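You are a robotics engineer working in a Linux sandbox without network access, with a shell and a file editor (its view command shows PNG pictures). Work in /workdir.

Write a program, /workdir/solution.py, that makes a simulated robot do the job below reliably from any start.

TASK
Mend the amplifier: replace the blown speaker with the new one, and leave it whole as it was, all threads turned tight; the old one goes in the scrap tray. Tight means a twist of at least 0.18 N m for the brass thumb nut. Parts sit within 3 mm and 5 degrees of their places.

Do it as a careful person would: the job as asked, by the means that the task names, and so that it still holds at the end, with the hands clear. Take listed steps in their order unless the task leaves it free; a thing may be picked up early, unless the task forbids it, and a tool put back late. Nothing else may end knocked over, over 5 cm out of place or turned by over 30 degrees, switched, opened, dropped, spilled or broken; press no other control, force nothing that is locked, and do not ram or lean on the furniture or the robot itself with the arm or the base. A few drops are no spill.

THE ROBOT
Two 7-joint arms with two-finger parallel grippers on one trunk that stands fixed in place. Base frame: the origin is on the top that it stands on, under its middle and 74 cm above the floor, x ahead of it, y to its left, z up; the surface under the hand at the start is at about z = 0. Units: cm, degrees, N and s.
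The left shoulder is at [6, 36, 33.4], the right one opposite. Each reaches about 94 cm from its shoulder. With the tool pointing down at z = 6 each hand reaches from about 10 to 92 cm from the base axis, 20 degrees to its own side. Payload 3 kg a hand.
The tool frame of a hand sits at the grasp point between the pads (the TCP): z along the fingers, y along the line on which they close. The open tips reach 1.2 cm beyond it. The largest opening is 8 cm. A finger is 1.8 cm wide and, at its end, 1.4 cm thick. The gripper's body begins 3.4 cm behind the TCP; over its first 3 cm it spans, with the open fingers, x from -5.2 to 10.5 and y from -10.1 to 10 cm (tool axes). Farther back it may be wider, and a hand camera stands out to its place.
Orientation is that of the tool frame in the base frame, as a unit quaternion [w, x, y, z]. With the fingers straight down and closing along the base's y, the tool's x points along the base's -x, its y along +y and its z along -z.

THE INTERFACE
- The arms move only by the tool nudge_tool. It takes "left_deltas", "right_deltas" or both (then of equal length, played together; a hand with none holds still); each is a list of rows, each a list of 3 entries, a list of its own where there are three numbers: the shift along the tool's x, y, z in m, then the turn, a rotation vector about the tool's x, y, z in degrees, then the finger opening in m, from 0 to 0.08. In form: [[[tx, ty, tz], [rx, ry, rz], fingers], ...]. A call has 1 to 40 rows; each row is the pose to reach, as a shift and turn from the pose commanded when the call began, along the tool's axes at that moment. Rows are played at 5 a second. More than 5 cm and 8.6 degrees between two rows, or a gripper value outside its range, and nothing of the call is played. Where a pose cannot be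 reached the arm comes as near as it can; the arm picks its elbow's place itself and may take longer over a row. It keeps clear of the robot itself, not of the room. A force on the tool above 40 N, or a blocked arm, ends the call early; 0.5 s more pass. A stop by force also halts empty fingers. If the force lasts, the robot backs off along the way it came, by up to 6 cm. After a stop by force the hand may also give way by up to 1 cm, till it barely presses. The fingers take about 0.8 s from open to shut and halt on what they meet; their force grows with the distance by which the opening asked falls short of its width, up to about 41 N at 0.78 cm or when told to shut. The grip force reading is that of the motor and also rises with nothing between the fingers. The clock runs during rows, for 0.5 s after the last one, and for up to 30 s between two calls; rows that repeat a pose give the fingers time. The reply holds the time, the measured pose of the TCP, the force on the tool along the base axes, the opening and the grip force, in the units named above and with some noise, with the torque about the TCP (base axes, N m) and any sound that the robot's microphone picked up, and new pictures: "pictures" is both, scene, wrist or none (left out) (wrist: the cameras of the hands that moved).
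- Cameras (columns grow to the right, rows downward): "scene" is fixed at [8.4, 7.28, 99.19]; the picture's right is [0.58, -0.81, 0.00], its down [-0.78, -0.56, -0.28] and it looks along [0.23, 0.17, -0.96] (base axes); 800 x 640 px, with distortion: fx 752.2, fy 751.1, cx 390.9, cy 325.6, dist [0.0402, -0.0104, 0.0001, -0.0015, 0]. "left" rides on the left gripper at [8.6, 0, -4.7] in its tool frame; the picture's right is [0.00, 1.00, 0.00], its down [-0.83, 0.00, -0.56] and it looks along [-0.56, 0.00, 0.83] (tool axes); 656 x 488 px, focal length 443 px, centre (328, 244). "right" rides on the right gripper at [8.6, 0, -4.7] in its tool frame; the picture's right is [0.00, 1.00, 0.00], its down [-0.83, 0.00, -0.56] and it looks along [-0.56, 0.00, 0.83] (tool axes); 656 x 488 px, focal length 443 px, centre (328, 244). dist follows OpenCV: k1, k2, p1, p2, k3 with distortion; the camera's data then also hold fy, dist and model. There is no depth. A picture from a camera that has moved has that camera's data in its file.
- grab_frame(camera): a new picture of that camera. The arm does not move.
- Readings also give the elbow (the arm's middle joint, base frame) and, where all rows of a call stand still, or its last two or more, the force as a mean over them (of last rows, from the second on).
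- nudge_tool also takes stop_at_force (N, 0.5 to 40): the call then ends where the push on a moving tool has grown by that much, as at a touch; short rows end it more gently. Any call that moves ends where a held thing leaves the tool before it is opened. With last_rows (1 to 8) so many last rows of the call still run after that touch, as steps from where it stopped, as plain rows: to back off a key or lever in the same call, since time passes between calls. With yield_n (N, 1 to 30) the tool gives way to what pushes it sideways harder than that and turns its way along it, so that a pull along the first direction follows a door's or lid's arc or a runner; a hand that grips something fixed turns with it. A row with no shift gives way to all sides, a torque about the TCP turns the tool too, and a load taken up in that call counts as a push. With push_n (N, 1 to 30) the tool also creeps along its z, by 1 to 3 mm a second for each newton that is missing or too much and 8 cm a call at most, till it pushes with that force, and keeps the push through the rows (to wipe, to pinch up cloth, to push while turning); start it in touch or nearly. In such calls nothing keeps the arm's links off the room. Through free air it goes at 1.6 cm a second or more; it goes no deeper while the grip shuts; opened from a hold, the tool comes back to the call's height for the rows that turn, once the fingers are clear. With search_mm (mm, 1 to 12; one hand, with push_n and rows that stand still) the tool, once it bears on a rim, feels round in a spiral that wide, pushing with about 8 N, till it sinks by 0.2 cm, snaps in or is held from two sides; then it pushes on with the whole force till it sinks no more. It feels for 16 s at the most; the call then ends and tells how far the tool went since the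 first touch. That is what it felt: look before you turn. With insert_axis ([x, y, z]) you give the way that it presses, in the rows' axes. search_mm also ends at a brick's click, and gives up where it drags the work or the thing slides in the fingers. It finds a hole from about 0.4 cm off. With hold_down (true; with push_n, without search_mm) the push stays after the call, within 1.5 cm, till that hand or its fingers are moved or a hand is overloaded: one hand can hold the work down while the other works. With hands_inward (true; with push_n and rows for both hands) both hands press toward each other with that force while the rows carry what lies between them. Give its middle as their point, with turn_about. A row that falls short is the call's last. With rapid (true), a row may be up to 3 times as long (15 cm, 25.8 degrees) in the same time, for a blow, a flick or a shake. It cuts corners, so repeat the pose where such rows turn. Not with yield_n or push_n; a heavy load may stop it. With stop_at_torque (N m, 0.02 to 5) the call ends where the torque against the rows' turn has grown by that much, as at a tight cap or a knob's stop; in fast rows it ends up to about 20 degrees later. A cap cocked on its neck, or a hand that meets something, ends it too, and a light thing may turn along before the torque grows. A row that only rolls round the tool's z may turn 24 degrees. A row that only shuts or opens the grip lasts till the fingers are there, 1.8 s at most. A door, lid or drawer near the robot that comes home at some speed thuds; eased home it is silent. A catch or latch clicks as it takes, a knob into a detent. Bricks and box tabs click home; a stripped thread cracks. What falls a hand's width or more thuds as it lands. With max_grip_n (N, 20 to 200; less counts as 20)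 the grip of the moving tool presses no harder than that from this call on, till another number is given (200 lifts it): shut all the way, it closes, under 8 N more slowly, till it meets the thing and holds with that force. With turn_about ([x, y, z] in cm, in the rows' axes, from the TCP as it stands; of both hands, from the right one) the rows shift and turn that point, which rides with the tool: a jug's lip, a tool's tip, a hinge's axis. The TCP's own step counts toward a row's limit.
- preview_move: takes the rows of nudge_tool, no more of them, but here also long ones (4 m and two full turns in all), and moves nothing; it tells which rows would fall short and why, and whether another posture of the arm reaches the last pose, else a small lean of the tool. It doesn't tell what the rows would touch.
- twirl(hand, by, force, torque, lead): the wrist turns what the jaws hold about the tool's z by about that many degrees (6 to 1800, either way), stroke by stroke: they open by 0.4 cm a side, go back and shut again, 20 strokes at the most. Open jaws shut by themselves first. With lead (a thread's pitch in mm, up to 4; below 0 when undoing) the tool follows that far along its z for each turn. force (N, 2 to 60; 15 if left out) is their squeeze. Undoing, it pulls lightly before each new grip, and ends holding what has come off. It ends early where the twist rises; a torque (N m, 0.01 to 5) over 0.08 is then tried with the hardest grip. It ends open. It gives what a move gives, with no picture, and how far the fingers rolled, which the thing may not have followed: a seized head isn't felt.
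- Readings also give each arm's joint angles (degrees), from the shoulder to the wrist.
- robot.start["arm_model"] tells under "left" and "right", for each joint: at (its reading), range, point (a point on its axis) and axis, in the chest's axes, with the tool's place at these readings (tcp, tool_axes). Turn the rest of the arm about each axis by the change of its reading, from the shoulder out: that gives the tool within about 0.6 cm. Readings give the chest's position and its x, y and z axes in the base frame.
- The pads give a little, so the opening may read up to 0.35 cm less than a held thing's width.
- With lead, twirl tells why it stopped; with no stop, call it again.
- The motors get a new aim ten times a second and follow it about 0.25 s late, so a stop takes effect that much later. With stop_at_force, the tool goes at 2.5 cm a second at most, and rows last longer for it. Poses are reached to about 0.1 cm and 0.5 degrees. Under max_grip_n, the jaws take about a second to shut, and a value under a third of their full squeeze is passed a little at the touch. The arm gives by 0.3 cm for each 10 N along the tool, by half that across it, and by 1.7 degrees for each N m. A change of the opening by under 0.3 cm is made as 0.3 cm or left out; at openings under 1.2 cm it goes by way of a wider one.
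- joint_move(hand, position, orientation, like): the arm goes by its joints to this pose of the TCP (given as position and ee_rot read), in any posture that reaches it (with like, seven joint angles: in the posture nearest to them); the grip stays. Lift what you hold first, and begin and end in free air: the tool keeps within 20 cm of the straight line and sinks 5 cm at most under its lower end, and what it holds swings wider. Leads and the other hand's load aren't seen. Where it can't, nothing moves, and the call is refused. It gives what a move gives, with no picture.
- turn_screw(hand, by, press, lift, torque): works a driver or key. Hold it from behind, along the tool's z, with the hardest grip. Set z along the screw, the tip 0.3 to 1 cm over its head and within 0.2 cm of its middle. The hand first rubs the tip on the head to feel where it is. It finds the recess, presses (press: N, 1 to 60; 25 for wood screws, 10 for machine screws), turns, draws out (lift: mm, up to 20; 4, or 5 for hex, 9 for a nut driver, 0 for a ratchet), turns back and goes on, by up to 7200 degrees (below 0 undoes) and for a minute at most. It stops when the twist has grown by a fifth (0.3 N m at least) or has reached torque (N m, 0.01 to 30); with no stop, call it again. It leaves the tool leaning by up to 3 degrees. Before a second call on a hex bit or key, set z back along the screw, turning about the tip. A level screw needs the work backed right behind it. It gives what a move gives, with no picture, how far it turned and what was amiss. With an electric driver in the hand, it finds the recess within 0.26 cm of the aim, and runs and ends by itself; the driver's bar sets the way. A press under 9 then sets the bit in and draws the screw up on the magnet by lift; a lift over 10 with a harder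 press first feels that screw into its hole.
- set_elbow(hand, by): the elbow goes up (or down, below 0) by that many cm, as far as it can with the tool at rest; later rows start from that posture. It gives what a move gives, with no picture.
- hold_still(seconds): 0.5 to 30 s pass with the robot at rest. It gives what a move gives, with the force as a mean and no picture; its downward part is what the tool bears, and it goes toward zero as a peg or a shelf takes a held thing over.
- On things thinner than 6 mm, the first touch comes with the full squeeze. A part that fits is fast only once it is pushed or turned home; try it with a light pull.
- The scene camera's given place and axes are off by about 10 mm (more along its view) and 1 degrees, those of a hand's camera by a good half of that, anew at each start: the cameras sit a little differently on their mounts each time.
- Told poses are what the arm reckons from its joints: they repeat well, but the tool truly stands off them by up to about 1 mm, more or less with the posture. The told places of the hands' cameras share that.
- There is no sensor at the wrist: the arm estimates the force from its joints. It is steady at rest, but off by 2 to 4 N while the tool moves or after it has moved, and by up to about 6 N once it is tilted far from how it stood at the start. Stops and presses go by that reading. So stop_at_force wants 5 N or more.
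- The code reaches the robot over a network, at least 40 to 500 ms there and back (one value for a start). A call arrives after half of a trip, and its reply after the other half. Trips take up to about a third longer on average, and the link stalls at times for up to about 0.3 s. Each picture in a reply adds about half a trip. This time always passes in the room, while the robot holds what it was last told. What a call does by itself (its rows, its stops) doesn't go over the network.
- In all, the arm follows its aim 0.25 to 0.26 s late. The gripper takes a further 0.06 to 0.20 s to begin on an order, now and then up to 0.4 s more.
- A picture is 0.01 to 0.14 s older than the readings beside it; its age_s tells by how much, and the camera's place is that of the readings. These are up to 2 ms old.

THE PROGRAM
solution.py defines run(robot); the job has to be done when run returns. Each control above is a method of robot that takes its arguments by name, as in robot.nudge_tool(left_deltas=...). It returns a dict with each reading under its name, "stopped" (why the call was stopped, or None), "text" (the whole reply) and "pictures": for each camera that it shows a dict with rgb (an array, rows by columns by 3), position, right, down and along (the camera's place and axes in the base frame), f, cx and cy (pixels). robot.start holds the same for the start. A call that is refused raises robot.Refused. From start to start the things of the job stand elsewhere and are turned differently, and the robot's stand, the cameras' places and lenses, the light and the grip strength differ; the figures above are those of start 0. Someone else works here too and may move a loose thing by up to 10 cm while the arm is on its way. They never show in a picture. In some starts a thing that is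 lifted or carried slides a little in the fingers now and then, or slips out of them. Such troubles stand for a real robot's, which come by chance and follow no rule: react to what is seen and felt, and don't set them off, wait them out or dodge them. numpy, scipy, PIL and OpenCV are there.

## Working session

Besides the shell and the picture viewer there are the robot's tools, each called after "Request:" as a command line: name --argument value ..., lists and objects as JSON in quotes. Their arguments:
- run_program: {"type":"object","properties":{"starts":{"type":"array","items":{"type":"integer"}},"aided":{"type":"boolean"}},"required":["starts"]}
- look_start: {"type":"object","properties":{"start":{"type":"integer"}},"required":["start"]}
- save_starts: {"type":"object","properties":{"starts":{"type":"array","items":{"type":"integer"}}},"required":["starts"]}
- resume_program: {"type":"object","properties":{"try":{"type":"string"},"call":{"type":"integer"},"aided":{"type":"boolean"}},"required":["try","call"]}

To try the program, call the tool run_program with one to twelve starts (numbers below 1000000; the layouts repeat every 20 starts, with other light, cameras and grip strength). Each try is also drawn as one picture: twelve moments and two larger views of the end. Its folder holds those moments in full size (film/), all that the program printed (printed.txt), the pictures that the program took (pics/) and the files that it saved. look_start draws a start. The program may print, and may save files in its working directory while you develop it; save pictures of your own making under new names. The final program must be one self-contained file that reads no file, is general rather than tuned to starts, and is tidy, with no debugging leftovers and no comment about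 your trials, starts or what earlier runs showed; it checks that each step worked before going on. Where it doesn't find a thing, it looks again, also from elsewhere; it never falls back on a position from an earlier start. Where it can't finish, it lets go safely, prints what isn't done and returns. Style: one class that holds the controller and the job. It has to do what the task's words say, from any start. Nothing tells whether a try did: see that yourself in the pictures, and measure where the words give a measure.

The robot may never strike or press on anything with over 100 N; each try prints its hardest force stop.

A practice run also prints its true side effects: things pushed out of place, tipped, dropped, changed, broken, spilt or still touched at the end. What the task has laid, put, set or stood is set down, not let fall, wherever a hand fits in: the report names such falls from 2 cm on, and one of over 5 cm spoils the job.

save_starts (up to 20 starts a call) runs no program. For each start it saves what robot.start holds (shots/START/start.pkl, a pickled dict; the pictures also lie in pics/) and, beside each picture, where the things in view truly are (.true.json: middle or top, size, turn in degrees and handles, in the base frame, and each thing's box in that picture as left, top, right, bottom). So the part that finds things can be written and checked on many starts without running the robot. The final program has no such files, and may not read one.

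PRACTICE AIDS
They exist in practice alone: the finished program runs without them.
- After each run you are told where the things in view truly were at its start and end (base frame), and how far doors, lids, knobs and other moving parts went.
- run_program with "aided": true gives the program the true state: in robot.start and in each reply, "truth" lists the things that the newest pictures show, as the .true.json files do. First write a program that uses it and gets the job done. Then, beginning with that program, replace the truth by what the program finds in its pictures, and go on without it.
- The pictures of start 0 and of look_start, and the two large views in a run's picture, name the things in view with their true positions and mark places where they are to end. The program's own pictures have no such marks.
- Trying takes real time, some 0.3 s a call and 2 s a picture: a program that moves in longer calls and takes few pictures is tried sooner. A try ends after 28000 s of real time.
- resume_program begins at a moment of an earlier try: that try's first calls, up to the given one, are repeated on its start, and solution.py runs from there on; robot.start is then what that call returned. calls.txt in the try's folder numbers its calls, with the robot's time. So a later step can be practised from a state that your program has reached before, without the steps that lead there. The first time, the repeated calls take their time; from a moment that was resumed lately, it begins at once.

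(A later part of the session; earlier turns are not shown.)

Request:
run_program --starts '[130,131,132,133,134,135,136,137,138,139]'

```text
start 130: the program ran to its end; ended at 918 s after 477 calls; force stops 0; side effects: none; picture: runs/055_start130/film.png
truly, at the start (base frame, cm): new speaker middle [35.3, 45.3, 3.4], turned -116.0 degrees; clamp bar middle [30.0, 19.0, 7.6], turned -90.0 degrees; brass thumb nut middle [30.0, 25.8, 8.6], turned -90.0 degrees; brass thumb nut middle [30.0, 12.2, 8.6], turned -90.0 degrees; blown speaker middle [30.4, 19.0, 4.6], turned -90.0 degrees; scrap tray top [37.0, -3.2, 1.3], turned -90.0 degrees; speaker change leaflet middle [61.0, 21.7, 13.3], turned -90.0 degrees; scrap tray middle [37.0, -3.2, 2.0], turned -90.0 degrees; practice amplifier cabinet middle [32.7, 19.0, 4.9], turned -90.0 degrees; blue pedal lead middle [31.4, 65.3, 0.4]; amplifier work board middle [32.0, 19.0, 0.5], turned -90.0 degrees; red pedal lead middle [31.4, 73.7, 0.4]; drum pad set volume knob middle [81.1, -7.0, 8.4], turned to 0.0 degrees (shut 0.0, open 270.0)
truly, at the end (base frame, cm): new speaker middle [30.5, 19.0, 4.6], turned -90.0 degrees; clamp bar middle [30.1, 19.1, 7.6], turned -90.0 degrees; brass thumb nut middle [30.0, 25.8, 8.6], turned 146.0 degrees; brass thumb nut middle [30.0, 12.2, 8.6], turned -6.0 degrees; blown speaker middle [37.5, -3.3, 3.8], turned -130.0 degrees; scrap tray top [37.0, -3.2, 1.3], turned -90.0 degrees; yellow pedal lead middle [31.4, -27.3, 0.4]; green pedal lead middle [31.4, -35.7, 0.4]; scrap tray middle [37.0, -3.2, 2.0], turned -90.0 degrees; yellow patch plug middle [20.5, -25.2, 0.7], turned -90.0 degrees; yellow patch plug middle [20.5, -29.4, 0.7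], turned -90.0 degrees
truly, parts that move: drum pad set volume knob turns from 0 (shut) to 270 (open) degrees: 0 at the start, 0 to 0 on the way, 0 at the end
The new speaker slipped out of the fingers.
The amplifier is mended.

start 131: the program ran to its end; ended at 1015 s after 465 calls; force stops 0; side effects: none; picture: runs/055_start131/film.png
truly, at the start (base frame, cm): new speaker middle [30.0, 42.1, 3.4], turned 152.0 degrees; clamp bar middle [30.0, 19.0, 7.6], turned -90.0 degrees; brass thumb nut middle [30.0, 25.8, 8.6], turned -90.0 degrees; brass thumb nut middle [30.0, 12.2, 8.6], turned -90.0 degrees; blown speaker middle [30.4, 19.0, 4.6], turned -90.0 degrees; scrap tray top [37.0, -3.2, 1.3], turned -90.0 degrees; speaker change leaflet middle [60.0, 18.3, 13.3], turned -94.0 degrees; drum pad set volume knob middle [81.1, -7.0, 8.4], turned to 0.0 degrees (shut 0.0, open 270.0); scrap tray middle [37.0, -3.2, 2.0], turned -90.0 degrees; practice amplifier cabinet middle [32.6, 19.0, 4.9], turned -90.0 degrees; drum pad set power switch middle [80.6, -22.0, 9.0], turned to -0.0 degrees (shut 0.0, open 36.0); amplifier work board middle [32.0, 19.0, 0.5], turned -90.0 degrees; blue pedal lead middle [31.4, 65.3, 0.4]; snare pad middle [95.0, 12.0, 8.5], slid to -0.0 (shut 0.0, open 0.3); drum pad set middle [93.0, -3.0, 4.8], turned -90.0 degrees
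truly, at the end (base frame, cm): new speaker middle [30.5, 18.5, 4.6], turned -90.0 degrees; clamp bar middle [30.1, 18.6, 7.6], turned -89.0 degrees; brass thumb nut middle [30.0, 25.3, 8.6], turned -139.0 degrees; brass thumb nut middle [30.2, 11.7, 8.6], turned 9.0 degrees; blown speaker middle [37.5, -3.3, 3.8], turned -109.0 degrees; scrap tray top [37.1, -3.3, 1.3], turned -90.0 degrees; yellow pedal lead middle [31.4, -27.3, 0.4]; blue pedal lead middle [31.4, 65.3, 0.4]; red pedal lead middle [31.4, 73.7, 0.4]; blue patch plug middle [20.5, 63.2, 0.7], turned -90.0 degrees; scrap tray middle [37.1, -3.3, 2.0], turned -90.0 degrees; blue patch plug middle [20.5, 67.4, 0.7], turned -90.0 degrees
truly, parts that move: drum pad set volume knob turns from 0 (shut) to 270 (open) degrees: 0 at the start, 0 to 0 on the way, 0 at the end; drum pad set power switch turns from 0 (shut) to 36 (open) degrees: -0 at the start, -0 to -0 on the way, -0 at the end; snare pad slides from 0 (shut) to 3 (open) mm: -0 at the start, -0 to -0 on the way, -0 at the end
The amplifier is mended.

start 132: the program ran to its end; ended at 1010 s after 407 calls; force stops 0; side effects: none; picture: runs/055_start132/film.png
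truly, at the start (base frame, cm): new speaker middle [30.4, 45.4, 3.4], turned 156.0 degrees; clamp bar middle [30.0, 19.0, 7.6], turned -90.0 degrees; brass thumb nut middle [30.0, 25.8, 8.6], turned -90.0 degrees; brass thumb nut middle [30.0, 12.2, 8.6], turned -90.0 degrees; blown speaker middle [30.4, 19.0, 4.6], turned -90.0 degrees; scrap tray top [37.0, -3.2, 1.3], turned -90.0 degrees; speaker change leaflet middle [59.7, 16.6, 13.3], turned -91.0 degrees; blue pedal lead middle [31.4, 65.3, 0.4]; scrap tray middle [37.0, -3.2, 2.0], turned -90.0 degrees; red pedal lead middle [31.4, 73.7, 0.4]; drum pad set power switch middle [80.6, -22.0, 9.0], turned to -0.0 degrees (shut 0.0, open 36.0); practice amplifier cabinet middle [32.7, 19.0, 4.9], turned -90.0 degrees; amplifier work board middle [32.0, 19.0, 0.5], turned -90.0 degrees; drum pad set middle [93.0, -3.0, 4.8], turned -90.0 degrees
truly, at the end (base frame, cm): new speaker middle [30.4, 18.9, 4.6], turned -90.0 degrees; clamp bar middle [29.9, 18.9, 7.6], turned -90.0 degrees; brass thumb nut middle [29.9, 25.7, 8.6], turned -122.0 degrees; brass thumb nut middle [29.9, 12.1, 8.6], turned -22.0 degrees; blown speaker middle [37.4, -3.5, 3.8], turned -130.0 degrees; scrap tray top [37.0, -3.2, 1.3], turned -90.0 degrees; yellow pedal lead middle [31.4, -27.3, 0.4]; scrap tray middle [37.0, -3.2, 2.0], turned -90.0 degrees
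truly, parts that move: drum pad set power switch turns from 0 (shut) to 36 (open) degrees: -0 at the start, -0 to -0 on the way, -0 at the end
The amplifier is mended.

start 133: the program ran to its end; ended at 926 s after 454 calls; force stops 0; side effects: none; picture: runs/055_start133/film.png
truly, at the start (base frame, cm): new speaker middle [25.8, 40.0, 3.4], turned 144.0 degrees; clamp bar middle [30.0, 19.0, 7.6], turned -90.0 degrees; brass thumb nut middle [30.0, 25.8, 8.6], turned -90.0 degrees; brass thumb nut middle [30.0, 12.2, 8.6], turned -90.0 degrees; blown speaker middle [30.4, 19.0, 4.6], turned -90.0 degrees; scrap tray top [37.0, -3.2, 1.3], turned -90.0 degrees; drum pad set volume knob middle [81.1, -7.0, 8.4], turned to 0.0 degrees (shut 0.0, open 270.0); speaker change leaflet middle [60.2, 22.0, 13.3], turned -91.0 degrees; drum pad set power switch middle [80.6, -22.0, 9.0], turned to -0.0 degrees (shut 0.0, open 36.0); blue pedal lead middle [31.4, 65.3, 0.4]; scrap tray middle [37.0, -3.2, 2.0], turned -90.0 degrees; drum pad set middle [93.0, -3.0, 4.8], turned -90.0 degrees; practice amplifier cabinet middle [32.7, 19.0, 4.9], turned -90.0 degrees; snare pad middle [95.0, 12.0, 8.5], slid to -0.0 (shut 0.0, open 0.3); amplifier work board middle [32.0, 19.0, 0.5], turned -90.0 degrees; red pedal lead middle [31.4, 73.7, 0.4]
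truly, at the end (base frame, cm): new speaker middle [30.3, 18.9, 4.6], turned -90.0 degrees; clamp bar middle [29.9, 18.9, 7.6], turned -90.0 degrees; brass thumb nut middle [29.9, 25.7, 8.6], turned -112.0 degrees; brass thumb nut middle [30.0, 12.1, 8.6], turned -3.0 degrees; blown speaker middle [37.4, -3.4, 3.8], turned -120.0 degrees; scrap tray top [37.0, -3.2, 1.3], turned -90.0 degrees; yellow pedal lead middle [31.4, -27.3, 0.4]; blue pedal lead middle [31.4, 65.3, 0.4]; scrap tray middle [37.0, -3.2, 2.0], turned -90.0 degrees
truly, parts that move: drum pad set volume knob turns from 0 (shut) to 270 (open) degrees: 0 at the start, 0 to 0 on the way, 0 at the end; drum pad set power switch turns from 0 (shut) to 36 (open) degrees: -0 at the start, -0 to -0 on the way, -0 at the end; snare pad slides from 0 (shut) to 3 (open) mm: -0 at the start, -0 to -0 on the way, -0 at the end; tom pad slides from 0 (shut) to 3 (open) mm: -0 at the start, -0 to -0 on the way, -0 at the end; cymbal pad slides from 0 (shut) to 3 (open) mm: -0 at the start, -0 to -0 on the way, -0 at the end
The new speaker slipped out of the fingers.
The amplifier is mended.

start 134: the program ran to its end; ended at 821 s after 388 calls; force stops 0; side effects: none; picture: runs/055_start134/film.png
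truly, at the start (base frame, cm): new speaker middle [39.9, 45.9, 3.4], turned 48.0 degrees; clamp bar middle [30.0, 19.0, 7.6], turned -90.0 degrees; brass thumb nut middle [30.0, 25.8, 8.6], turned -90.0 degrees; brass thumb nut middle [30.0, 12.2, 8.6], turned -90.0 degrees; blown speaker middle [30.4, 19.0, 4.6], turned -90.0 degrees; scrap tray top [37.0, -3.2, 1.3], turned -90.0 degrees; speaker change leaflet middle [59.3, 20.0, 13.3], turned -89.0 degrees; drum pad set volume knob middle [81.1, -7.0, 8.4], turned to 0.0 degrees (shut 0.0, open 270.0); scrap tray middle [37.0, -3.2, 2.0], turned -90.0 degrees; drum pad set power switch middle [80.6, -22.0, 9.0], turned to -0.0 degrees (shut 0.0, open 36.0); practice amplifier cabinet middle [32.7, 19.0, 4.9], turned -90.0 degrees; drum pad set middle [93.0, -3.0, 4.8], turned -90.0 degrees; snare pad middle [95.0, 12.0, 8.5], slid to -0.0 (shut 0.0, open 0.3)
truly, at the end (base frame, cm): new speaker middle [30.3, 19.0, 4.6], turned -90.0 degrees; clamp bar middle [29.9, 19.0, 7.6], turned -90.0 degrees; brass thumb nut middle [29.9, 25.7, 8.6], turned -121.0 degrees; brass thumb nut middle [29.9, 12.1, 8.6], turned 7.0 degrees; blown speaker middle [37.4, -3.4, 3.8], turned -130.0 degrees; scrap tray top [37.0, -3.2, 1.3], turned -90.0 degrees; yellow pedal lead middle [31.4, -27.3, 0.4]; scrap tray middle [37.0, -3.2, 2.0], turned -90.0 degrees
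truly, parts that move: drum pad set volume knob turns from 0 (shut) to 270 (open) degrees: 0 at the start, 0 to 0 on the way, 0 at the end; drum pad set power switch turns from 0 (shut) to 36 (open) degrees: -0 at the start, -0 to -0 on the way, -0 at the end; snare pad slides from 0 (shut) to 3 (open) mm: -0 at the start, -0 to -0 on the way, -0 at the end
The amplifier is mended.

start 135: the program ran to its end; ended at 943 s after 469 calls; force stops 0; side effects: none; picture: runs/055_start135/film.png
truly, at the start (base frame, cm): new speaker middle [26.8, 43.9, 3.4], turned 66.0 degrees; clamp bar middle [30.0, 19.0, 7.6], turned -90.0 degrees; brass thumb nut middle [30.0, 25.8, 8.6], turned -90.0 degrees; brass thumb nut middle [30.0, 12.2, 8.6], turned -90.0 degrees; blown speaker middle [30.4, 19.0, 4.6], turned -90.0 degrees; scrap tray top [37.0, -3.2, 1.3], turned -90.0 degrees; speaker change leaflet middle [59.1, 18.7, 13.3], turned -91.0 degrees; scrap tray middle [37.0, -3.2, 2.0], turned -90.0 degrees; practice amplifier cabinet middle [32.7, 19.0, 4.9], turned -90.0 degrees; snare pad middle [95.0, 12.0, 8.5], slid to -0.0 (shut 0.0, open 0.3); amplifier work board middle [32.0, 19.0, 0.5], turned -90.0 degrees; drum pad set power switch middle [80.6, -22.0, 9.0], turned to -0.0 degrees (shut 0.0, open 36.0); drum pad set middle [93.0, -3.0, 4.8], turned -90.0 degrees
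truly, at the end (base frame, cm): new speaker middle [30.5, 18.9, 4.6], turned -90.0 degrees; clamp bar middle [30.1, 18.9, 7.6], turned -90.0 degrees; brass thumb nut middle [30.0, 25.7, 8.6], turned -141.0 degrees; brass thumb nut middle [30.0, 12.1, 8.6], turned -4.0 degrees; blown speaker middle [37.4, -3.3, 3.8], turned -111.0 degrees; scrap tray top [37.0, -3.2, 1.3], turned -90.0 degrees; yellow pedal lead middle [31.4, -27.3, 0.4]; green pedal lead middle [31.4, -35.7, 0.4]; yellow patch plug middle [20.5, -25.2, 0.7], turned -90.0 degrees; scrap tray middle [37.0, -3.2, 2.0], turned -90.0 degrees; yellow patch plug middle [20.5, -29.4, 0.7], turned -90.0 degrees; green patch plug middle [20.5, -33.6, 0.7], turned -90.0 degrees; green patch plug middle [20.5, -37.8, 0.7], turned -90.0 degrees; red patch plug middle [20.5, 75.8, 0.7], turned -90.0 degrees
truly, parts that move: snare pad slides from 0 (shut) to 3 (open) mm: -0 at the start, -0 to -0 on the way, -0 at the end; drum pad set power switch turns from 0 (shut) to 36 (open) degrees: -0 at the start, -0 to -0 on the way, -0 at the end
The amplifier is mended.

start 136: the program ran to its end; ended at 824 s after 418 calls; force stops 0; side effects: none; picture: runs/055_start136/film.png
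truly, at the start (base frame, cm): new speaker middle [41.8, 41.7, 3.4], turned 178.0 degrees; clamp bar middle [30.0, 19.0, 7.6], turned -90.0 degrees; brass thumb nut middle [30.0, 25.8, 8.6], turned -90.0 degrees; brass thumb nut middle [30.0, 12.2, 8.6], turned -90.0 degrees; blown speaker middle [30.4, 19.0, 4.6], turned -90.0 degrees; scrap tray top [37.0, -3.2, 1.3], turned -90.0 degrees; speaker change leaflet middle [59.7, 27.4, 13.3], turned -87.0 degrees; practice amplifier cabinet middle [32.7, 19.0, 4.9], turned -90.0 degrees; scrap tray middle [37.0, -3.2, 2.0], turned -90.0 degrees; blue pedal lead middle [31.4, 65.3, 0.4]; amplifier work board middle [32.0, 19.0, 0.5], turned -90.0 degrees; red pedal lead middle [31.4, 73.7, 0.4]
truly, at the end (base frame, cm): new speaker middle [30.3, 19.0, 4.6], turned -90.0 degrees; clamp bar middle [29.9, 18.8, 7.6], turned -90.0 degrees; brass thumb nut middle [29.9, 25.7, 8.6], turned -144.0 degrees; brass thumb nut middle [29.9, 12.1, 8.6], turned 7.0 degrees; blown speaker middle [37.5, -3.5, 3.8], turned -120.0 degrees; scrap tray top [37.0, -3.2, 1.3], turned -90.0 degrees; yellow pedal lead middle [31.4, -27.3, 0.4]; green pedal lead middle [31.4, -35.7, 0.4]; yellow patch plug middle [20.5, -25.2, 0.7], turned -90.0 degrees; scrap tray middle [37.0, -3.2, 2.0], turned -90.0 degrees; yellow patch plug middle [20.5, -29.4, 0.7], turned -90.0 degrees
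The amplifier is mended.

start 137: the program ran to its end; ended at 863 s after 437 calls; force stops 0; side effects: none; picture: runs/055_start137/film.png
truly, at the start (base frame, cm): new speaker middle [38.1, 45.4, 3.4], turned 152.0 degrees; clamp bar middle [30.0, 19.0, 7.6], turned -90.0 degrees; brass thumb nut middle [30.0, 25.8, 8.6], turned -90.0 degrees; brass thumb nut middle [30.0, 12.2, 8.6], turned -90.0 degrees; blown speaker middle [30.4, 19.0, 4.6], turned -90.0 degrees; scrap tray top [37.0, -3.2, 1.3], turned -90.0 degrees; speaker change leaflet middle [60.0, 18.1, 13.3], turned -92.0 degrees; blue pedal lead middle [31.4, 65.3, 0.4]; blue patch plug middle [20.5, 63.2, 0.7], turned -90.0 degrees; drum pad set power switch middle [80.6, -22.0, 9.0], turned to -0.0 degrees (shut 0.0, open 36.0); blue patch plug middle [20.5, 67.4, 0.7], turned -90.0 degrees; drum pad set middle [93.0, -3.0, 4.8], turned -90.0 degrees; snare pad middle [95.0, 12.0, 8.5], slid to -0.0 (shut 0.0, open 0.3); scrap tray middle [37.0, -3.2, 2.0], turned -90.0 degrees; red pedal lead middle [31.4, 73.7, 0.4]; red patch plug middle [20.5, 71.6, 0.7], turned -90.0 degrees
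truly, at the end (base frame, cm): new speaker middle [30.3, 18.8, 4.6], turned -90.0 degrees; clamp bar middle [29.8, 18.9, 7.6], turned -90.0 degrees; brass thumb nut middle [29.9, 25.6, 8.6], turned -102.0 degrees; brass thumb nut middle [29.9, 12.0, 8.6], turned 8.0 degrees; blown speaker middle [37.4, -3.5, 3.8], turned -130.0 degrees; scrap tray top [37.0, -3.2, 1.3], turned -90.0 degrees; yellow pedal lead middle [31.4, -27.3, 0.4]; blue pedal lead middle [31.4, 65.3, 0.4]; green pedal lead middle [31.4, -35.7, 0.4]; red pedal lead middle [31.4, 73.7, 0.4]; blue patch plug middle [20.5, 63.2, 0.7], turned -90.0 degrees; yellow patch plug middle [20.5, -25.2, 0.7], turned -90.0 degrees; scrap tray middle [37.0, -3.2, 2.0], turned -90.0 degrees; yellow patch plug middle [20.5, -29.4, 0.7], turned -90.0 degrees; blue patch plug middle [20.5, 67.4, 0.7], turned -90.0 degrees; red patch plug middle [20.5, 71.6, 0.7], turned -90.0 degrees
truly, parts that move: drum pad set power switch turns from 0 (shut) to 36 (open) degrees: -0 at the start, -0 to -0 on the way, -0 at the end; snare pad slides from 0 (shut) to 3 (open) mm: -0 at the start, -0 to -0 on the way, -0 at the end; tom pad slides from 0 (shut) to 3 (open) mm: -0 at the start, -0 to -0 on the way, -0 at the end
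The new speaker is stuck.
The amplifier is mended.

start 138: the program ran to its end; ended at 952 s after 493 calls; force stops 0; side effects: none; picture: runs/055_start138/film.png
truly, at the start (base frame, cm): new speaker middle [25.6, 40.8, 3.4], turned 107.0 degrees; clamp bar middle [30.0, 19.0, 7.6], turned -90.0 degrees; brass thumb nut middle [30.0, 25.8, 8.6], turned -90.0 degrees; brass thumb nut middle [30.0, 12.2, 8.6], turned -90.0 degrees; blown speaker middle [30.4, 19.0, 4.6], turned -90.0 degrees; scrap tray top [37.0, -3.2, 1.3], turned -90.0 degrees; speaker change leaflet middle [58.8, 15.7, 13.3], turned -90.0 degrees; practice amplifier cabinet middle [32.6, 19.0, 4.9], turned -90.0 degrees; scrap tray middle [37.0, -3.2, 2.0], turned -90.0 degrees; amplifier work board middle [32.0, 19.0, 0.5], turned -90.0 degrees
truly, at the end (base frame, cm): new speaker middle [30.3, 19.1, 4.6], turned -90.0 degrees; clamp bar middle [29.9, 19.0, 7.6], turned -90.0 degrees; brass thumb nut middle [29.9, 25.8, 8.6], turned -121.0 degrees; brass thumb nut middle [29.9, 12.2, 8.6], turned 5.0 degrees; blown speaker middle [37.4, -3.5, 3.8], turned -130.0 degrees; scrap tray top [37.0, -3.2, 1.3], turned -90.0 degrees; yellow pedal lead middle [31.4, -27.3, 0.4]; blue pedal lead middle [31.4, 65.3, 0.4]; yellow patch plug middle [20.5, -25.2, 0.7], turned -90.0 degrees; blue patch plug middle [20.5, 63.2, 0.7], turned -90.0 degrees; scrap tray middle [37.0, -3.2, 2.0], turned -90.0 degrees; yellow patch plug middle [20.5, -29.4, 0.7], turned -90.0 degrees
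The amplifier is mended.

start 139: the program ran to its end; ended at 878 s after 443 calls; force stops 0; side effects: none; picture: runs/055_start139/film.png
truly, at the start (base frame, cm): new speaker middle [39.2, 46.4, 3.4], turned 0.0 degrees; clamp bar middle [30.0, 19.0, 7.6], turned -90.0 degrees; brass thumb nut middle [30.0, 25.8, 8.6], turned -90.0 degrees; brass thumb nut middle [30.0, 12.2, 8.6], turned -90.0 degrees; blown speaker middle [30.4, 19.0, 4.6], turned -90.0 degrees; scrap tray top [37.0, -3.2, 1.3], turned -90.0 degrees; speaker change leaflet middle [59.1, 19.1, 13.3], turned -89.0 degrees; scrap tray middle [37.0, -3.2, 2.0], turned -90.0 degrees; blue pedal lead middle [31.4, 65.3, 0.4]; practice amplifier cabinet middle [32.7, 19.0, 4.9], turned -90.0 degrees; blue patch plug middle [20.5, 63.2, 0.7], turned -90.0 degrees; amplifier work board middle [32.0, 19.0, 0.5], turned -90.0 degrees; blue patch plug middle [20.5, 67.4, 0.7], turned -90.0 degrees; snare pad middle [95.0, 12.0, 8.5], slid to -0.0 (shut 0.0, open 0.3); drum pad set middle [93.0, -3.0, 4.8], turned -90.0 degrees; red pedal lead middle [31.4, 73.7, 0.4]
truly, at the end (base frame, cm): new speaker middle [30.4, 18.9, 4.6], turned -90.0 degrees; clamp bar middle [29.9, 18.8, 7.6], turned -90.0 degrees; brass thumb nut middle [29.9, 25.6, 8.6], turned -167.0 degrees; brass thumb nut middle [29.9, 12.0, 8.6], turned -5.0 degrees; blown speaker middle [37.4, -3.4, 3.8], turned -130.0 degrees; scrap tray top [37.0, -3.2, 1.3], turned -90.0 degrees; yellow pedal lead middle [31.4, -27.3, 0.4]; blue pedal lead middle [31.4, 65.3, 0.4]; red pedal lead middle [31.4, 73.7, 0.4]; blue patch plug middle [20.5, 63.2, 0.7], turned -90.0 degrees; scrap tray middle [37.0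, -3.2, 2.0], turned -90.0 degrees; blue patch plug middle [20.5, 67.4, 0.7], turned -90.0 degrees; red patch plug middle [20.5, 71.6, 0.7], turned -90.0 degrees; red patch plug middle [20.5, 75.8, 0.7], turned -90.0 degrees
truly, parts that move: snare pad slides from 0 (shut) to 3 (open) mm: -0 at the start, -0 to -0 on the way, -0 at the end
The thumb nut slipped out of the fingers.
The amplifier is mended.
```

```bash
cd /workdir; cmp solution.py dev/main_v13.py && cmp solution.py runs/055_start130/solution.py && echo "solution.py is the tested file"
for d in runs/054_start*; do echo "$d: $(grep -E '# twist|# STEP tighten_nut' $d/log.txt | awk '/STEP/{printf " |"} /twist/{printf " %.2f",$3}')"; done
ls runs/055_start131 runs/055_start131/film | head -30; head -c 600 runs/055_start137/calls.txt
```

```text
solution.py is the tested file
runs/054_start11:  | 0.39 | 0.00 0.50 | 0.42 | 0.41
runs/054_start27:  | 0.18 0.48 | 0.15 0.48 | 0.14 0.38 | 0.36
runs/054_start34:  | 0.20 0.40 | 0.00 0.39 | 0.31 | 0.39
runs/054_start8:  | 0.36 | 0.49 | 0.57 | 0.34
runs/055_start131:
calls.txt
film
film.png
pics
printed.txt
solution.py

runs/055_start131/film:
00_0s.png
01_46s.png
02_84s.png
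03_121s.png
04_183s.png
05_233s.png
06_337s.png
07_419s.png
08_581s.png
09_805s.png
10_893s.png
11_1015s.png
1 1.3 s nudge_tool
2 3.5 s nudge_tool
3 4.3 s nudge_tool
4 7.2 s joint_move
5 8.6 s nudge_tool
6 12.0 s nudge_tool
7 12.9 s nudge_tool
8 18.1 s nudge_tool
9 19.9 s nudge_tool
10 21.6 s joint_move
11 24.4 s nudge_tool
12 25.3 s nudge_tool
13 27.7 s nudge_tool
14 28.5 s nudge_tool
15 31.5 s nudge_tool
16 32.3 s nudge_tool
17 35.7 s nudge_tool
18 36.5 s nudge_tool
19 40.1 s nudge_tool
20 40.9 s nudge_tool
21 43.9 s nudge_tool
22 44.7 s nudge_tool
23 47.0 s nudge_tool
24 48.6 s nudge_tool
25 50.3 s nudge_tool
26 51.1 s nudge_tool
27 59.1 s nudge_tool
28 60.0 s nudge_tool
29 70.5 s nudge_tool
30 71
```

View /workdir/runs/055_start131/film.png

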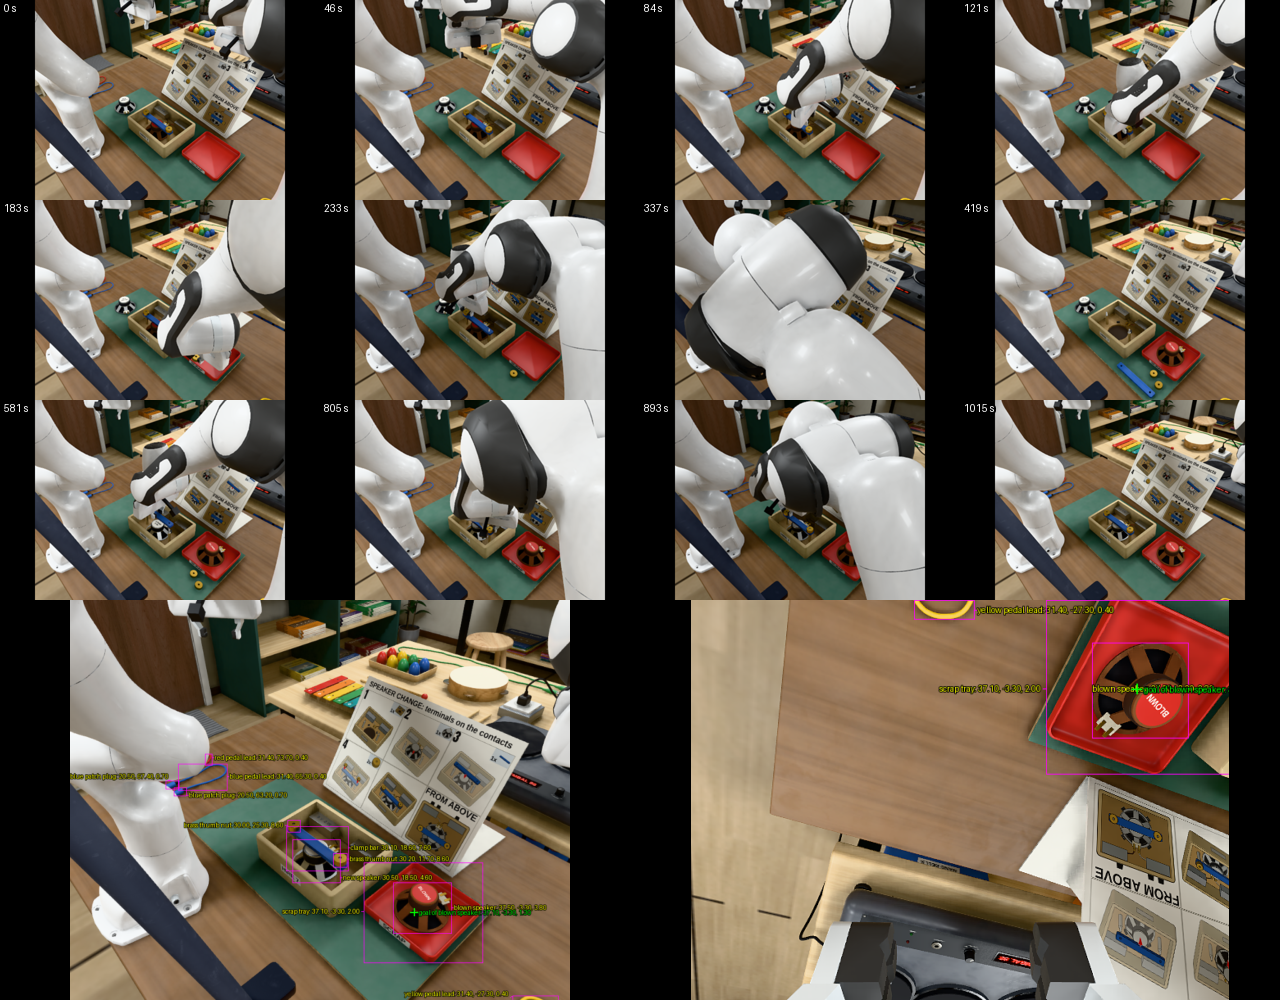

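Request:
run_program --starts '[140,141,142,143,144,145,146,147,148,149]'

```text
start 140: the program ran to its end; ended at 873 s after 418 calls; force stops 0; side effects: none; picture: runs/056_start140/film.png
truly, at the start (base frame, cm): new speaker middle [39.3, 47.1, 3.4], turned -1.0 degrees; clamp bar middle [30.0, 19.0, 7.6], turned -90.0 degrees; brass thumb nut middle [30.0, 25.8, 8.6], turned -90.0 degrees; brass thumb nut middle [30.0, 12.2, 8.6], turned -90.0 degrees; blown speaker middle [30.4, 19.0, 4.6], turned -90.0 degrees; scrap tray top [37.0, -3.2, 1.3], turned -90.0 degrees; speaker change leaflet middle [59.5, 20.1, 13.3], turned -90.0 degrees; scrap tray middle [37.0, -3.2, 2.0], turned -90.0 degrees; practice amplifier cabinet middle [32.6, 19.0, 4.9], turned -90.0 degrees; blue pedal lead middle [31.4, 65.3, 0.4]; amplifier work board middle [32.0, 19.0, 0.5], turned -90.0 degrees; blue patch plug middle [20.5, 63.2, 0.7], turned -90.0 degrees; red pedal lead middle [31.4, 73.7, 0.4]
truly, at the end (base frame, cm): new speaker middle [30.5, 18.8, 4.6], turned -90.0 degrees; clamp bar middle [30.0, 18.9, 7.6], turned -90.0 degrees; brass thumb nut middle [30.0, 25.6, 8.6], turned -143.0 degrees; brass thumb nut middle [30.0, 12.0, 8.6], turned 14.0 degrees; blown speaker middle [37.4, -3.4, 3.8], turned -130.0 degrees; scrap tray top [37.0, -3.2, 1.3], turned -90.0 degrees; yellow pedal lead middle [31.4, -27.3, 0.4]; blue pedal lead middle [31.4, 65.3, 0.4]; red pedal lead middle [31.4, 73.7, 0.4]; blue patch plug middle [20.5, 63.2, 0.7], turned -90.0 degrees; scrap tray middle [37.0, -3.2, 2.0], turned -90.0 degrees
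The thumb nut slipped out of the fingers.
The amplifier is mended.

start 141: the program ran to its end; ended at 821 s after 398 calls; force stops 0; side effects: none; picture: runs/056_start141/film.png
truly, at the start (base frame, cm): new speaker middle [26.7, 39.3, 3.4], turned 155.0 degrees; clamp bar middle [30.0, 19.0, 7.6], turned -90.0 degrees; brass thumb nut middle [30.0, 25.8, 8.6], turned -90.0 degrees; brass thumb nut middle [30.0, 12.2, 8.6], turned -90.0 degrees; blown speaker middle [30.4, 19.0, 4.6], turned -90.0 degrees; scrap tray top [37.0, -3.2, 1.3], turned -90.0 degrees; speaker change leaflet middle [60.9, 12.7, 13.3], turned -88.0 degrees; scrap tray middle [37.0, -3.2, 2.0], turned -90.0 degrees; practice amplifier cabinet middle [32.7, 19.0, 4.9], turned -90.0 degrees; blue patch plug middle [20.5, 63.2, 0.7], turned -90.0 degrees; blue pedal lead middle [31.4, 65.3, 0.4]; amplifier work board middle [32.0, 19.0, 0.5], turned -90.0 degrees
truly, at the end (base frame, cm): new speaker middle [30.0, 19.0, 4.6], turned -90.0 degrees; clamp bar middle [29.7, 18.8, 7.6], turned -90.0 degrees; brass thumb nut middle [29.7, 25.7, 8.6], turned -124.0 degrees; brass thumb nut middle [29.6, 12.1, 8.6], turned -15.0 degrees; blown speaker middle [37.3, -3.4, 3.8], turned -130.0 degrees; scrap tray top [37.0, -3.2, 1.3], turned -90.0 degrees; yellow pedal lead middle [31.4, -27.3, 0.4]; yellow patch plug middle [20.5, -25.2, 0.7], turned -90.0 degrees; scrap tray middle [37.0, -3.2, 2.0], turned -90.0 degrees
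The amplifier is mended.

start 142: the program ran to its end; ended at 964 s after 428 calls; force stops 0; side effects: none; picture: runs/056_start142/film.png
truly, at the start (base frame, cm): new speaker middle [33.7, 50.0, 3.4], turned -79.0 degrees; clamp bar middle [30.0, 19.0, 7.6], turned -90.0 degrees; brass thumb nut middle [30.0, 25.8, 8.6], turned -90.0 degrees; brass thumb nut middle [30.0, 12.2, 8.6], turned -90.0 degrees; blown speaker middle [30.4, 19.0, 4.6], turned -90.0 degrees; scrap tray top [37.0, -3.2, 1.3], turned -90.0 degrees; speaker change leaflet middle [60.4, 19.4, 13.3], turned -90.0 degrees; scrap tray middle [37.0, -3.2, 2.0], turned -90.0 degrees; blue pedal lead middle [31.4, 65.3, 0.4]; drum pad set volume knob middle [81.1, -7.0, 8.4], turned to 0.0 degrees (shut 0.0, open 270.0); practice amplifier cabinet middle [32.7, 19.0, 4.9], turned -90.0 degrees; red pedal lead middle [31.4, 73.7, 0.4]; amplifier work board middle [32.0, 19.0, 0.5], turned -90.0 degrees; blue patch plug middle [20.5, 67.4, 0.7], turned -90.0 degrees; drum pad set power switch middle [80.6, -22.0, 9.0], turned to -0.0 degrees (shut 0.0, open 36.0)
truly, at the end (base frame, cm): new speaker middle [30.3, 18.9, 4.6], turned -90.0 degrees; clamp bar middle [29.9, 18.9, 7.6], turned -90.0 degrees; brass thumb nut middle [29.9, 25.7, 8.6], turned 149.0 degrees; brass thumb nut middle [30.0, 12.1, 8.6], turned -4.0 degrees; blown speaker middle [37.4, -3.3, 3.8], turned -110.0 degrees; scrap tray top [37.0, -3.2, 1.3], turned -90.0 degrees; yellow pedal lead middle [31.4, -27.3, 0.4]; red pedal lead middle [31.4, 73.7, 0.4]; yellow patch plug middle [20.5, -25.2, 0.7], turned -90.0 degrees; scrap tray middle [37.0, -3.2, 2.0], turned -90.0 degrees
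truly, parts that move: drum pad set volume knob turns from 0 (shut) to 270 (open) degrees: 0 at the start, 0 to 0 on the way, 0 at the end; drum pad set power switch turns from 0 (shut) to 36 (open) degrees: -0 at the start, -0 to -0 on the way, -0 at the end
The blown speaker slipped out of the fingers.
The thumb nut is not where it was.
The amplifier is mended.

start 143: the program ran to its end; ended at 926 s after 463 calls; force stops 0; side effects: none; picture: runs/056_start143/film.png
truly, at the start (base frame, cm): new speaker middle [39.3, 43.8, 3.4], turned -96.0 degrees; clamp bar middle [30.0, 19.0, 7.6], turned -90.0 degrees; brass thumb nut middle [30.0, 25.8, 8.6], turned -90.0 degrees; brass thumb nut middle [30.0, 12.2, 8.6], turned -90.0 degrees; blown speaker middle [30.4, 19.0, 4.6], turned -90.0 degrees; scrap tray top [37.0, -3.2, 1.3], turned -90.0 degrees; speaker change leaflet middle [60.9, 18.6, 13.3], turned -89.0 degrees; scrap tray middle [37.0, -3.2, 2.0], turned -90.0 degrees; drum pad set volume knob middle [81.1, -7.0, 8.4], turned to 0.0 degrees (shut 0.0, open 270.0); red pedal lead middle [31.4, 73.7, 0.4]; practice amplifier cabinet middle [32.7, 19.0, 4.9], turned -90.0 degrees; amplifier work board middle [32.0, 19.0, 0.5], turned -90.0 degrees; drum pad set middle [93.0, -3.0, 4.8], turned -90.0 degrees; yellow pedal lead middle [31.4, -27.3, 0.4]
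truly, at the end (base frame, cm): new speaker middle [30.4, 18.9, 4.6], turned -90.0 degrees; clamp bar middle [29.8, 18.9, 7.6], turned -90.0 degrees; brass thumb nut middle [29.9, 25.7, 8.6], turned -122.0 degrees; brass thumb nut middle [29.9, 12.1, 8.6], turned -28.0 degrees; blown speaker middle [37.4, -3.4, 3.8], turned -131.0 degrees; scrap tray top [37.0, -3.2, 1.3], turned -90.0 degrees; yellow pedal lead middle [31.4, -27.3, 0.4]; green pedal lead middle [31.4, -35.7, 0.4]; scrap tray middle [37.0, -3.2, 2.0], turned -90.0 degrees
truly, parts that move: drum pad set volume knob turns from 0 (shut) to 270 (open) degrees: 0 at the start, 0 to 0 on the way, 0 at the end
The amplifier is mended.

start 144: the program ran to its end; ended at 968 s after 470 calls; force stops 0; side effects: none; picture: runs/056_start144/film.png
truly, at the start (base frame, cm): new speaker middle [28.9, 44.7, 3.4], turned -159.0 degrees; clamp bar middle [30.0, 19.0, 7.6], turned -90.0 degrees; brass thumb nut middle [30.0, 25.8, 8.6], turned -90.0 degrees; brass thumb nut middle [30.0, 12.2, 8.6], turned -90.0 degrees; blown speaker middle [30.4, 19.0, 4.6], turned -90.0 degrees; scrap tray top [37.0, -3.2, 1.3], turned -90.0 degrees; speaker change leaflet middle [60.3, 6.8, 13.3], turned -90.0 degrees; scrap tray middle [37.0, -3.2, 2.0], turned -90.0 degrees; practice amplifier cabinet middle [32.7, 19.0, 4.9], turned -90.0 degrees; amplifier work board middle [32.0, 19.0, 0.5], turned -90.0 degrees
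truly, at the end (base frame, cm): new speaker middle [30.4, 18.8, 4.6], turned -89.0 degrees; clamp bar middle [30.0, 18.7, 7.6], turned -90.0 degrees; brass thumb nut middle [30.0, 25.6, 8.6], turned -121.0 degrees; brass thumb nut middle [30.0, 12.0, 8.6], turned 54.0 degrees; blown speaker middle [37.4, -3.5, 3.8], turned -110.0 degrees; scrap tray top [37.0, -3.3, 1.3], turned -90.0 degrees; yellow pedal lead middle [31.4, -27.3, 0.4]; yellow patch plug middle [20.5, -25.2, 0.7], turned -90.0 degrees; scrap tray middle [37.0, -3.3, 2.0], turned -90.0 degrees; yellow patch plug middle [20.5, -29.4, 0.7], turned -90.0 degrees
The thumb nut slipped out of the fingers.
The thumb nut stood on its narrow side.
The clamp bar slipped out of the fingers.
The amplifier is mended.

start 145: the program ran to its end; ended at 793 s after 400 calls; force stops 0; side effects: none; picture: runs/056_start145/film.png
truly, at the start (base frame, cm): new speaker middle [28.2, 42.5, 3.4], turned 151.0 degrees; clamp bar middle [30.0, 19.0, 7.6], turned -90.0 degrees; brass thumb nut middle [30.0, 25.8, 8.6], turned -90.0 degrees; brass thumb nut middle [30.0, 12.2, 8.6], turned -90.0 degrees; blown speaker middle [30.4, 19.0, 4.6], turned -90.0 degrees; scrap tray top [37.0, -3.2, 1.3], turned -90.0 degrees; speaker change leaflet middle [60.2, 22.3, 13.3], turned -88.0 degrees; blue pedal lead middle [31.4, 65.3, 0.4]; red pedal lead middle [31.4, 73.7, 0.4]; practice amplifier cabinet middle [32.7, 19.0, 4.9], turned -90.0 degrees; scrap tray middle [37.0, -3.2, 2.0], turned -90.0 degrees; drum pad set volume knob middle [81.1, -7.0, 8.4], turned to 0.0 degrees (shut 0.0, open 270.0); amplifier work board middle [32.0, 19.0, 0.5], turned -90.0 degrees
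truly, at the end (base frame, cm): new speaker middle [30.3, 19.0, 4.6], turned -90.0 degrees; clamp bar middle [29.9, 19.1, 7.6], turned -90.0 degrees; brass thumb nut middle [29.9, 25.8, 8.6], turned -106.0 degrees; brass thumb nut middle [29.9, 12.2, 8.6], turned -4.0 degrees; blown speaker middle [37.4, -3.4, 3.8], turned -131.0 degrees; scrap tray top [37.0, -3.2, 1.3], turned -90.0 degrees; yellow pedal lead middle [31.4, -27.3, 0.4]; blue pedal lead middle [31.4, 65.3, 0.4]; scrap tray middle [37.0, -3.2, 2.0], turned -90.0 degrees; blue patch plug middle [20.5, 63.2, 0.7], turned -90.0 degrees
truly, parts that move: drum pad set volume knob turns from 0 (shut) to 270 (open) degrees: 0 at the start, 0 to 0 on the way, 0 at the end
The amplifier is mended.

start 146: the program ran to its end; ended at 875 s after 444 calls; force stops 0; side effects: none; picture: runs/056_start146/film.png
truly, at the start (base frame, cm): new speaker middle [30.8, 42.3, 3.4], turned 146.0 degrees; clamp bar middle [30.0, 19.0, 7.6], turned -90.0 degrees; brass thumb nut middle [30.0, 25.8, 8.6], turned -90.0 degrees; brass thumb nut middle [30.0, 12.2, 8.6], turned -90.0 degrees; blown speaker middle [30.4, 19.0, 4.6], turned -90.0 degrees; scrap tray top [37.0, -3.2, 1.3], turned -90.0 degrees; speaker change leaflet middle [59.3, 18.5, 13.3], turned -89.0 degrees; scrap tray middle [37.0, -3.2, 2.0], turned -90.0 degrees; practice amplifier cabinet middle [32.6, 19.0, 4.9], turned -90.0 degrees; blue pedal lead middle [31.4, 65.3, 0.4]; amplifier work board middle [32.0, 19.0, 0.5], turned -90.0 degrees; drum pad set volume knob middle [81.1, -7.0, 8.4], turned to 0.0 degrees (shut 0.0, open 270.0); blue patch plug middle [20.5, 63.2, 0.7], turned -90.0 degrees; red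 pedal lead middle [31.4, 73.7, 0.4]; blue patch plug middle [20.5, 67.4, 0.7], turned -90.0 degrees
truly, at the end (base frame, cm): new speaker middle [30.4, 18.8, 4.6], turned -90.0 degrees; clamp bar middle [30.0, 18.9, 7.6], turned -90.0 degrees; brass thumb nut middle [30.0, 25.6, 8.6], turned -132.0 degrees; brass thumb nut middle [30.0, 12.0, 8.6], turned -19.0 degrees; blown speaker middle [37.4, -3.4, 3.8], turned -130.0 degrees; scrap tray top [37.0, -3.2, 1.3], turned -90.0 degrees; yellow pedal lead middle [31.4, -27.3, 0.4]; blue pedal lead middle [31.4, 65.3, 0.4]; red pedal lead middle [31.4, 73.7, 0.4]; yellow patch plug middle [20.5, -25.2, 0.7], turned -90.0 degrees; scrap tray middle [37.0, -3.2, 2.0], turned -90.0 degrees; blue patch plug middle [20.5, 63.2, 0.7], turned -90.0 degrees; yellow patch plug middle [20.5, -29.4, 0.7], turned -90.0 degrees; blue patch plug middle [20.5, 67.4, 0.7], turned -90.0 degrees
truly, parts that move: drum pad set volume knob turns from 0 (shut) to 270 (open) degrees: 0 at the start, 0 to 0 on the way, 0 at the end
The amplifier is mended.

start 147: the program ran to its end; ended at 848 s after 408 calls; force stops 0; side effects: none; picture: runs/056_start147/film.png
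truly, at the start (base frame, cm): new speaker middle [36.3, 45.4, 3.4], turned 180.0 degrees; clamp bar middle [30.0, 19.0, 7.6], turned -90.0 degrees; brass thumb nut middle [30.0, 25.8, 8.6], turned -90.0 degrees; brass thumb nut middle [30.0, 12.2, 8.6], turned -90.0 degrees; blown speaker middle [30.4, 19.0, 4.6], turned -90.0 degrees; scrap tray top [37.0, -3.2, 1.3], turned -90.0 degrees; speaker change leaflet middle [60.5, 20.7, 13.3], turned -93.0 degrees; blue pedal lead middle [31.4, 65.3, 0.4]; blue patch plug middle [20.5, 63.2, 0.7], turned -90.0 degrees; blue patch plug middle [20.5, 67.4, 0.7], turned -90.0 degrees; red pedal lead middle [31.4, 73.7, 0.4]; practice amplifier cabinet middle [32.7, 19.0, 4.9], turned -90.0 degrees; red patch plug middle [20.5, 71.6, 0.7], turned -90.0 degrees; amplifier work board middle [32.0, 19.0, 0.5], turned -90.0 degrees; red patch plug middle [20.5, 75.8, 0.7], turned -90.0 degrees; scrap tray middle [37.0, -3.2, 2.0], turned -90.0 degrees
truly, at the end (base frame, cm): new speaker middle [30.2, 19.1, 4.6], turned -90.0 degrees; blown speaker middle [37.3, -3.4, 3.8], turned -130.0 degrees; scrap tray top [37.0, -3.2, 1.3], turned -90.0 degrees; yellow pedal lead middle [31.4, -27.3, 0.4]; scrap tray middle [37.0, -3.2, 2.0], turned -90.0 degrees
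The amplifier is mended.

start 148: the program ran to its end; ended at 819 s after 411 calls; force stops 0; side effects: none; picture: runs/056_start148/film.png
truly, at the start (base frame, cm): new speaker middle [41.7, 40.9, 3.4], turned -175.0 degrees; clamp bar middle [30.0, 19.0, 7.6], turned -90.0 degrees; brass thumb nut middle [30.0, 25.8, 8.6], turned -90.0 degrees; brass thumb nut middle [30.0, 12.2, 8.6], turned -90.0 degrees; blown speaker middle [30.4, 19.0, 4.6], turned -90.0 degrees; scrap tray top [37.0, -3.2, 1.3], turned -90.0 degrees; speaker change leaflet middle [60.2, 20.4, 13.3], turned -90.0 degrees; blue pedal lead middle [31.4, 65.3, 0.4]; red pedal lead middle [31.4, 73.7, 0.4]; scrap tray middle [37.0, -3.2, 2.0], turned -90.0 degrees; practice amplifier cabinet middle [32.6, 19.0, 4.9], turned -90.0 degrees; amplifier work board middle [32.0, 19.0, 0.5], turned -90.0 degrees; drum pad set power switch middle [80.6, -22.0, 9.0], turned to -0.0 degrees (shut 0.0, open 36.0); snare pad middle [95.0, 12.0, 8.5], slid to -0.0 (shut 0.0, open 0.3); drum pad set middle [93.0, -3.0, 4.8], turned -90.0 degrees
truly, at the end (base frame, cm): new speaker middle [30.3, 19.1, 4.6], turned -90.0 degrees; clamp bar middle [29.8, 18.9, 7.6], turned -90.0 degrees; brass thumb nut middle [29.9, 25.8, 8.6], turned -179.0 degrees; brass thumb nut middle [29.9, 12.2, 8.6], turned -38.0 degrees; blown speaker middle [37.4, -3.4, 3.8], turned -129.0 degrees; scrap tray top [37.0, -3.2, 1.3], turned -90.0 degrees; yellow pedal lead middle [31.4, -27.3, 0.4]; blue pedal lead middle [31.4, 65.3, 0.4]; red pedal lead middle [31.4, 73.7, 0.4]; scrap tray middle [37.0, -3.2, 2.0], turned -90.0 degrees
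truly, parts that move: drum pad set power switch turns from 0 (shut) to 36 (open) degrees: -0 at the start, -0 to -0 on the way, -0 at the end; snare pad slides from 0 (shut) to 3 (open) mm: -0 at the start, -0 to -0 on the way, -0 at the end
The amplifier is mended.

start 149: the program ran to its end; ended at 898 s after 431 calls; force stops 0; side effects: none; picture: runs/056_start149/film.png
truly, at the start (base frame, cm): new speaker middle [41.6, 47.3, 3.4], turned -98.0 degrees; clamp bar middle [30.0, 19.0, 7.6], turned -90.0 degrees; brass thumb nut middle [30.0, 25.8, 8.6], turned -90.0 degrees; brass thumb nut middle [30.0, 12.2, 8.6], turned -90.0 degrees; blown speaker middle [30.4, 19.0, 4.6], turned -90.0 degrees; scrap tray top [37.0, -3.2, 1.3], turned -90.0 degrees; speaker change leaflet middle [59.8, 20.3, 13.3], turned -89.0 degrees; blue pedal lead middle [31.4, 65.3, 0.4]; drum pad set volume knob middle [81.1, -7.0, 8.4], turned to 0.0 degrees (shut 0.0, open 270.0); blue patch plug middle [20.5, 63.2, 0.7], turned -90.0 degrees; scrap tray middle [37.0, -3.2, 2.0], turned -90.0 degrees; blue patch plug middle [20.5, 67.4, 0.7], turned -90.0 degrees; red pedal lead middle [31.4, 73.7, 0.4]; practice amplifier cabinet middle [32.7, 19.0, 4.9], turned -90.0 degrees; amplifier work board middle [32.0, 19.0, 0.5], turned -90.0 degrees; drum pad set power switch middle [80.6, -22.0, 9.0], turned to -0.0 degrees (shut 0.0, open 36.0)
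truly, at the end (base frame, cm): new speaker middle [30.4, 18.8, 4.6], turned -90.0 degrees; clamp bar middle [30.1, 18.8, 7.6], turned -90.0 degrees; brass thumb nut middle [30.0, 25.6, 8.6], turned -142.0 degrees; brass thumb nut middle [30.0, 12.0, 8.6], turned -4.0 degrees; blown speaker middle [37.4, -3.5, 3.8], turned -130.0 degrees; scrap tray top [37.0, -3.2, 1.3], turned -90.0 degrees; blue pedal lead middle [31.4, 65.3, 0.4]; yellow pedal lead middle [31.4, -27.3, 0.4]; red pedal lead middle [31.4, 73.7, 0.4]; blue patch plug middle [20.5, 63.2, 0.7], turned -90.0 degrees; yellow patch plug middle [20.5, -25.2, 0.7], turned -90.0 degrees; scrap tray middle [37.0, -3.2, 2.0], turned -90.0 degrees; blue patch plug middle [20.5, 67.4, 0.7], turned -90.0 degrees; yellow patch plug middle [20.5, -29.4, 0.7], turned -90.0 degrees
truly, parts that move: drum pad set volume knob turns from 0 (shut) to 270 (open) degrees: 0 at the start, 0 to 0 on the way, 0 at the end; drum pad set power switch turns from 0 (shut) to 36 (open) degrees: -0 at the start, -0 to -0 on the way, -0 at the end
The clamp bar does not sit right.
The amplifier is mended.
```

```bash
cd /workdir; cmp solution.py runs/056_start147/solution.py && echo "solution.py is the tested file"; ls runs/056_start147/pics | grep png | tail -4; ls runs/056_start147/film | tail -1
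python - <<'EOF'
import cv2,glob,numpy as np
P=sorted(glob.glob('runs/056_start147/pics/*.png'))[-3:]+sorted(glob.glob('runs/056_start147/film/*.png'))[-1:]
I=[cv2.resize(cv2.imread(p),(656,488)) for p in P]
cv2.imwrite('out/end147.jpg',np.vstack([np.hstack(I[:2]),np.hstack(I[2:])]))
EOF
cat runs/05[56]_start*/printed.txt | sort | uniq -c
```

```text
solution.py is the tested file
436_right.png
449_right.png
451_right.png
453_right.png
11_848s.png
     20 The amplifier is mended.
      1 The blown speaker slipped out of the fingers.
      1 The clamp bar does not sit right.
      1 The clamp bar slipped out of the fingers.
      1 The new speaker is stuck.
      2 The new speaker slipped out of the fingers.
      1 The thumb nut is not where it was.
      3 The thumb nut slipped out of the fingers.
      1 The thumb nut stood on its narrow side.
```

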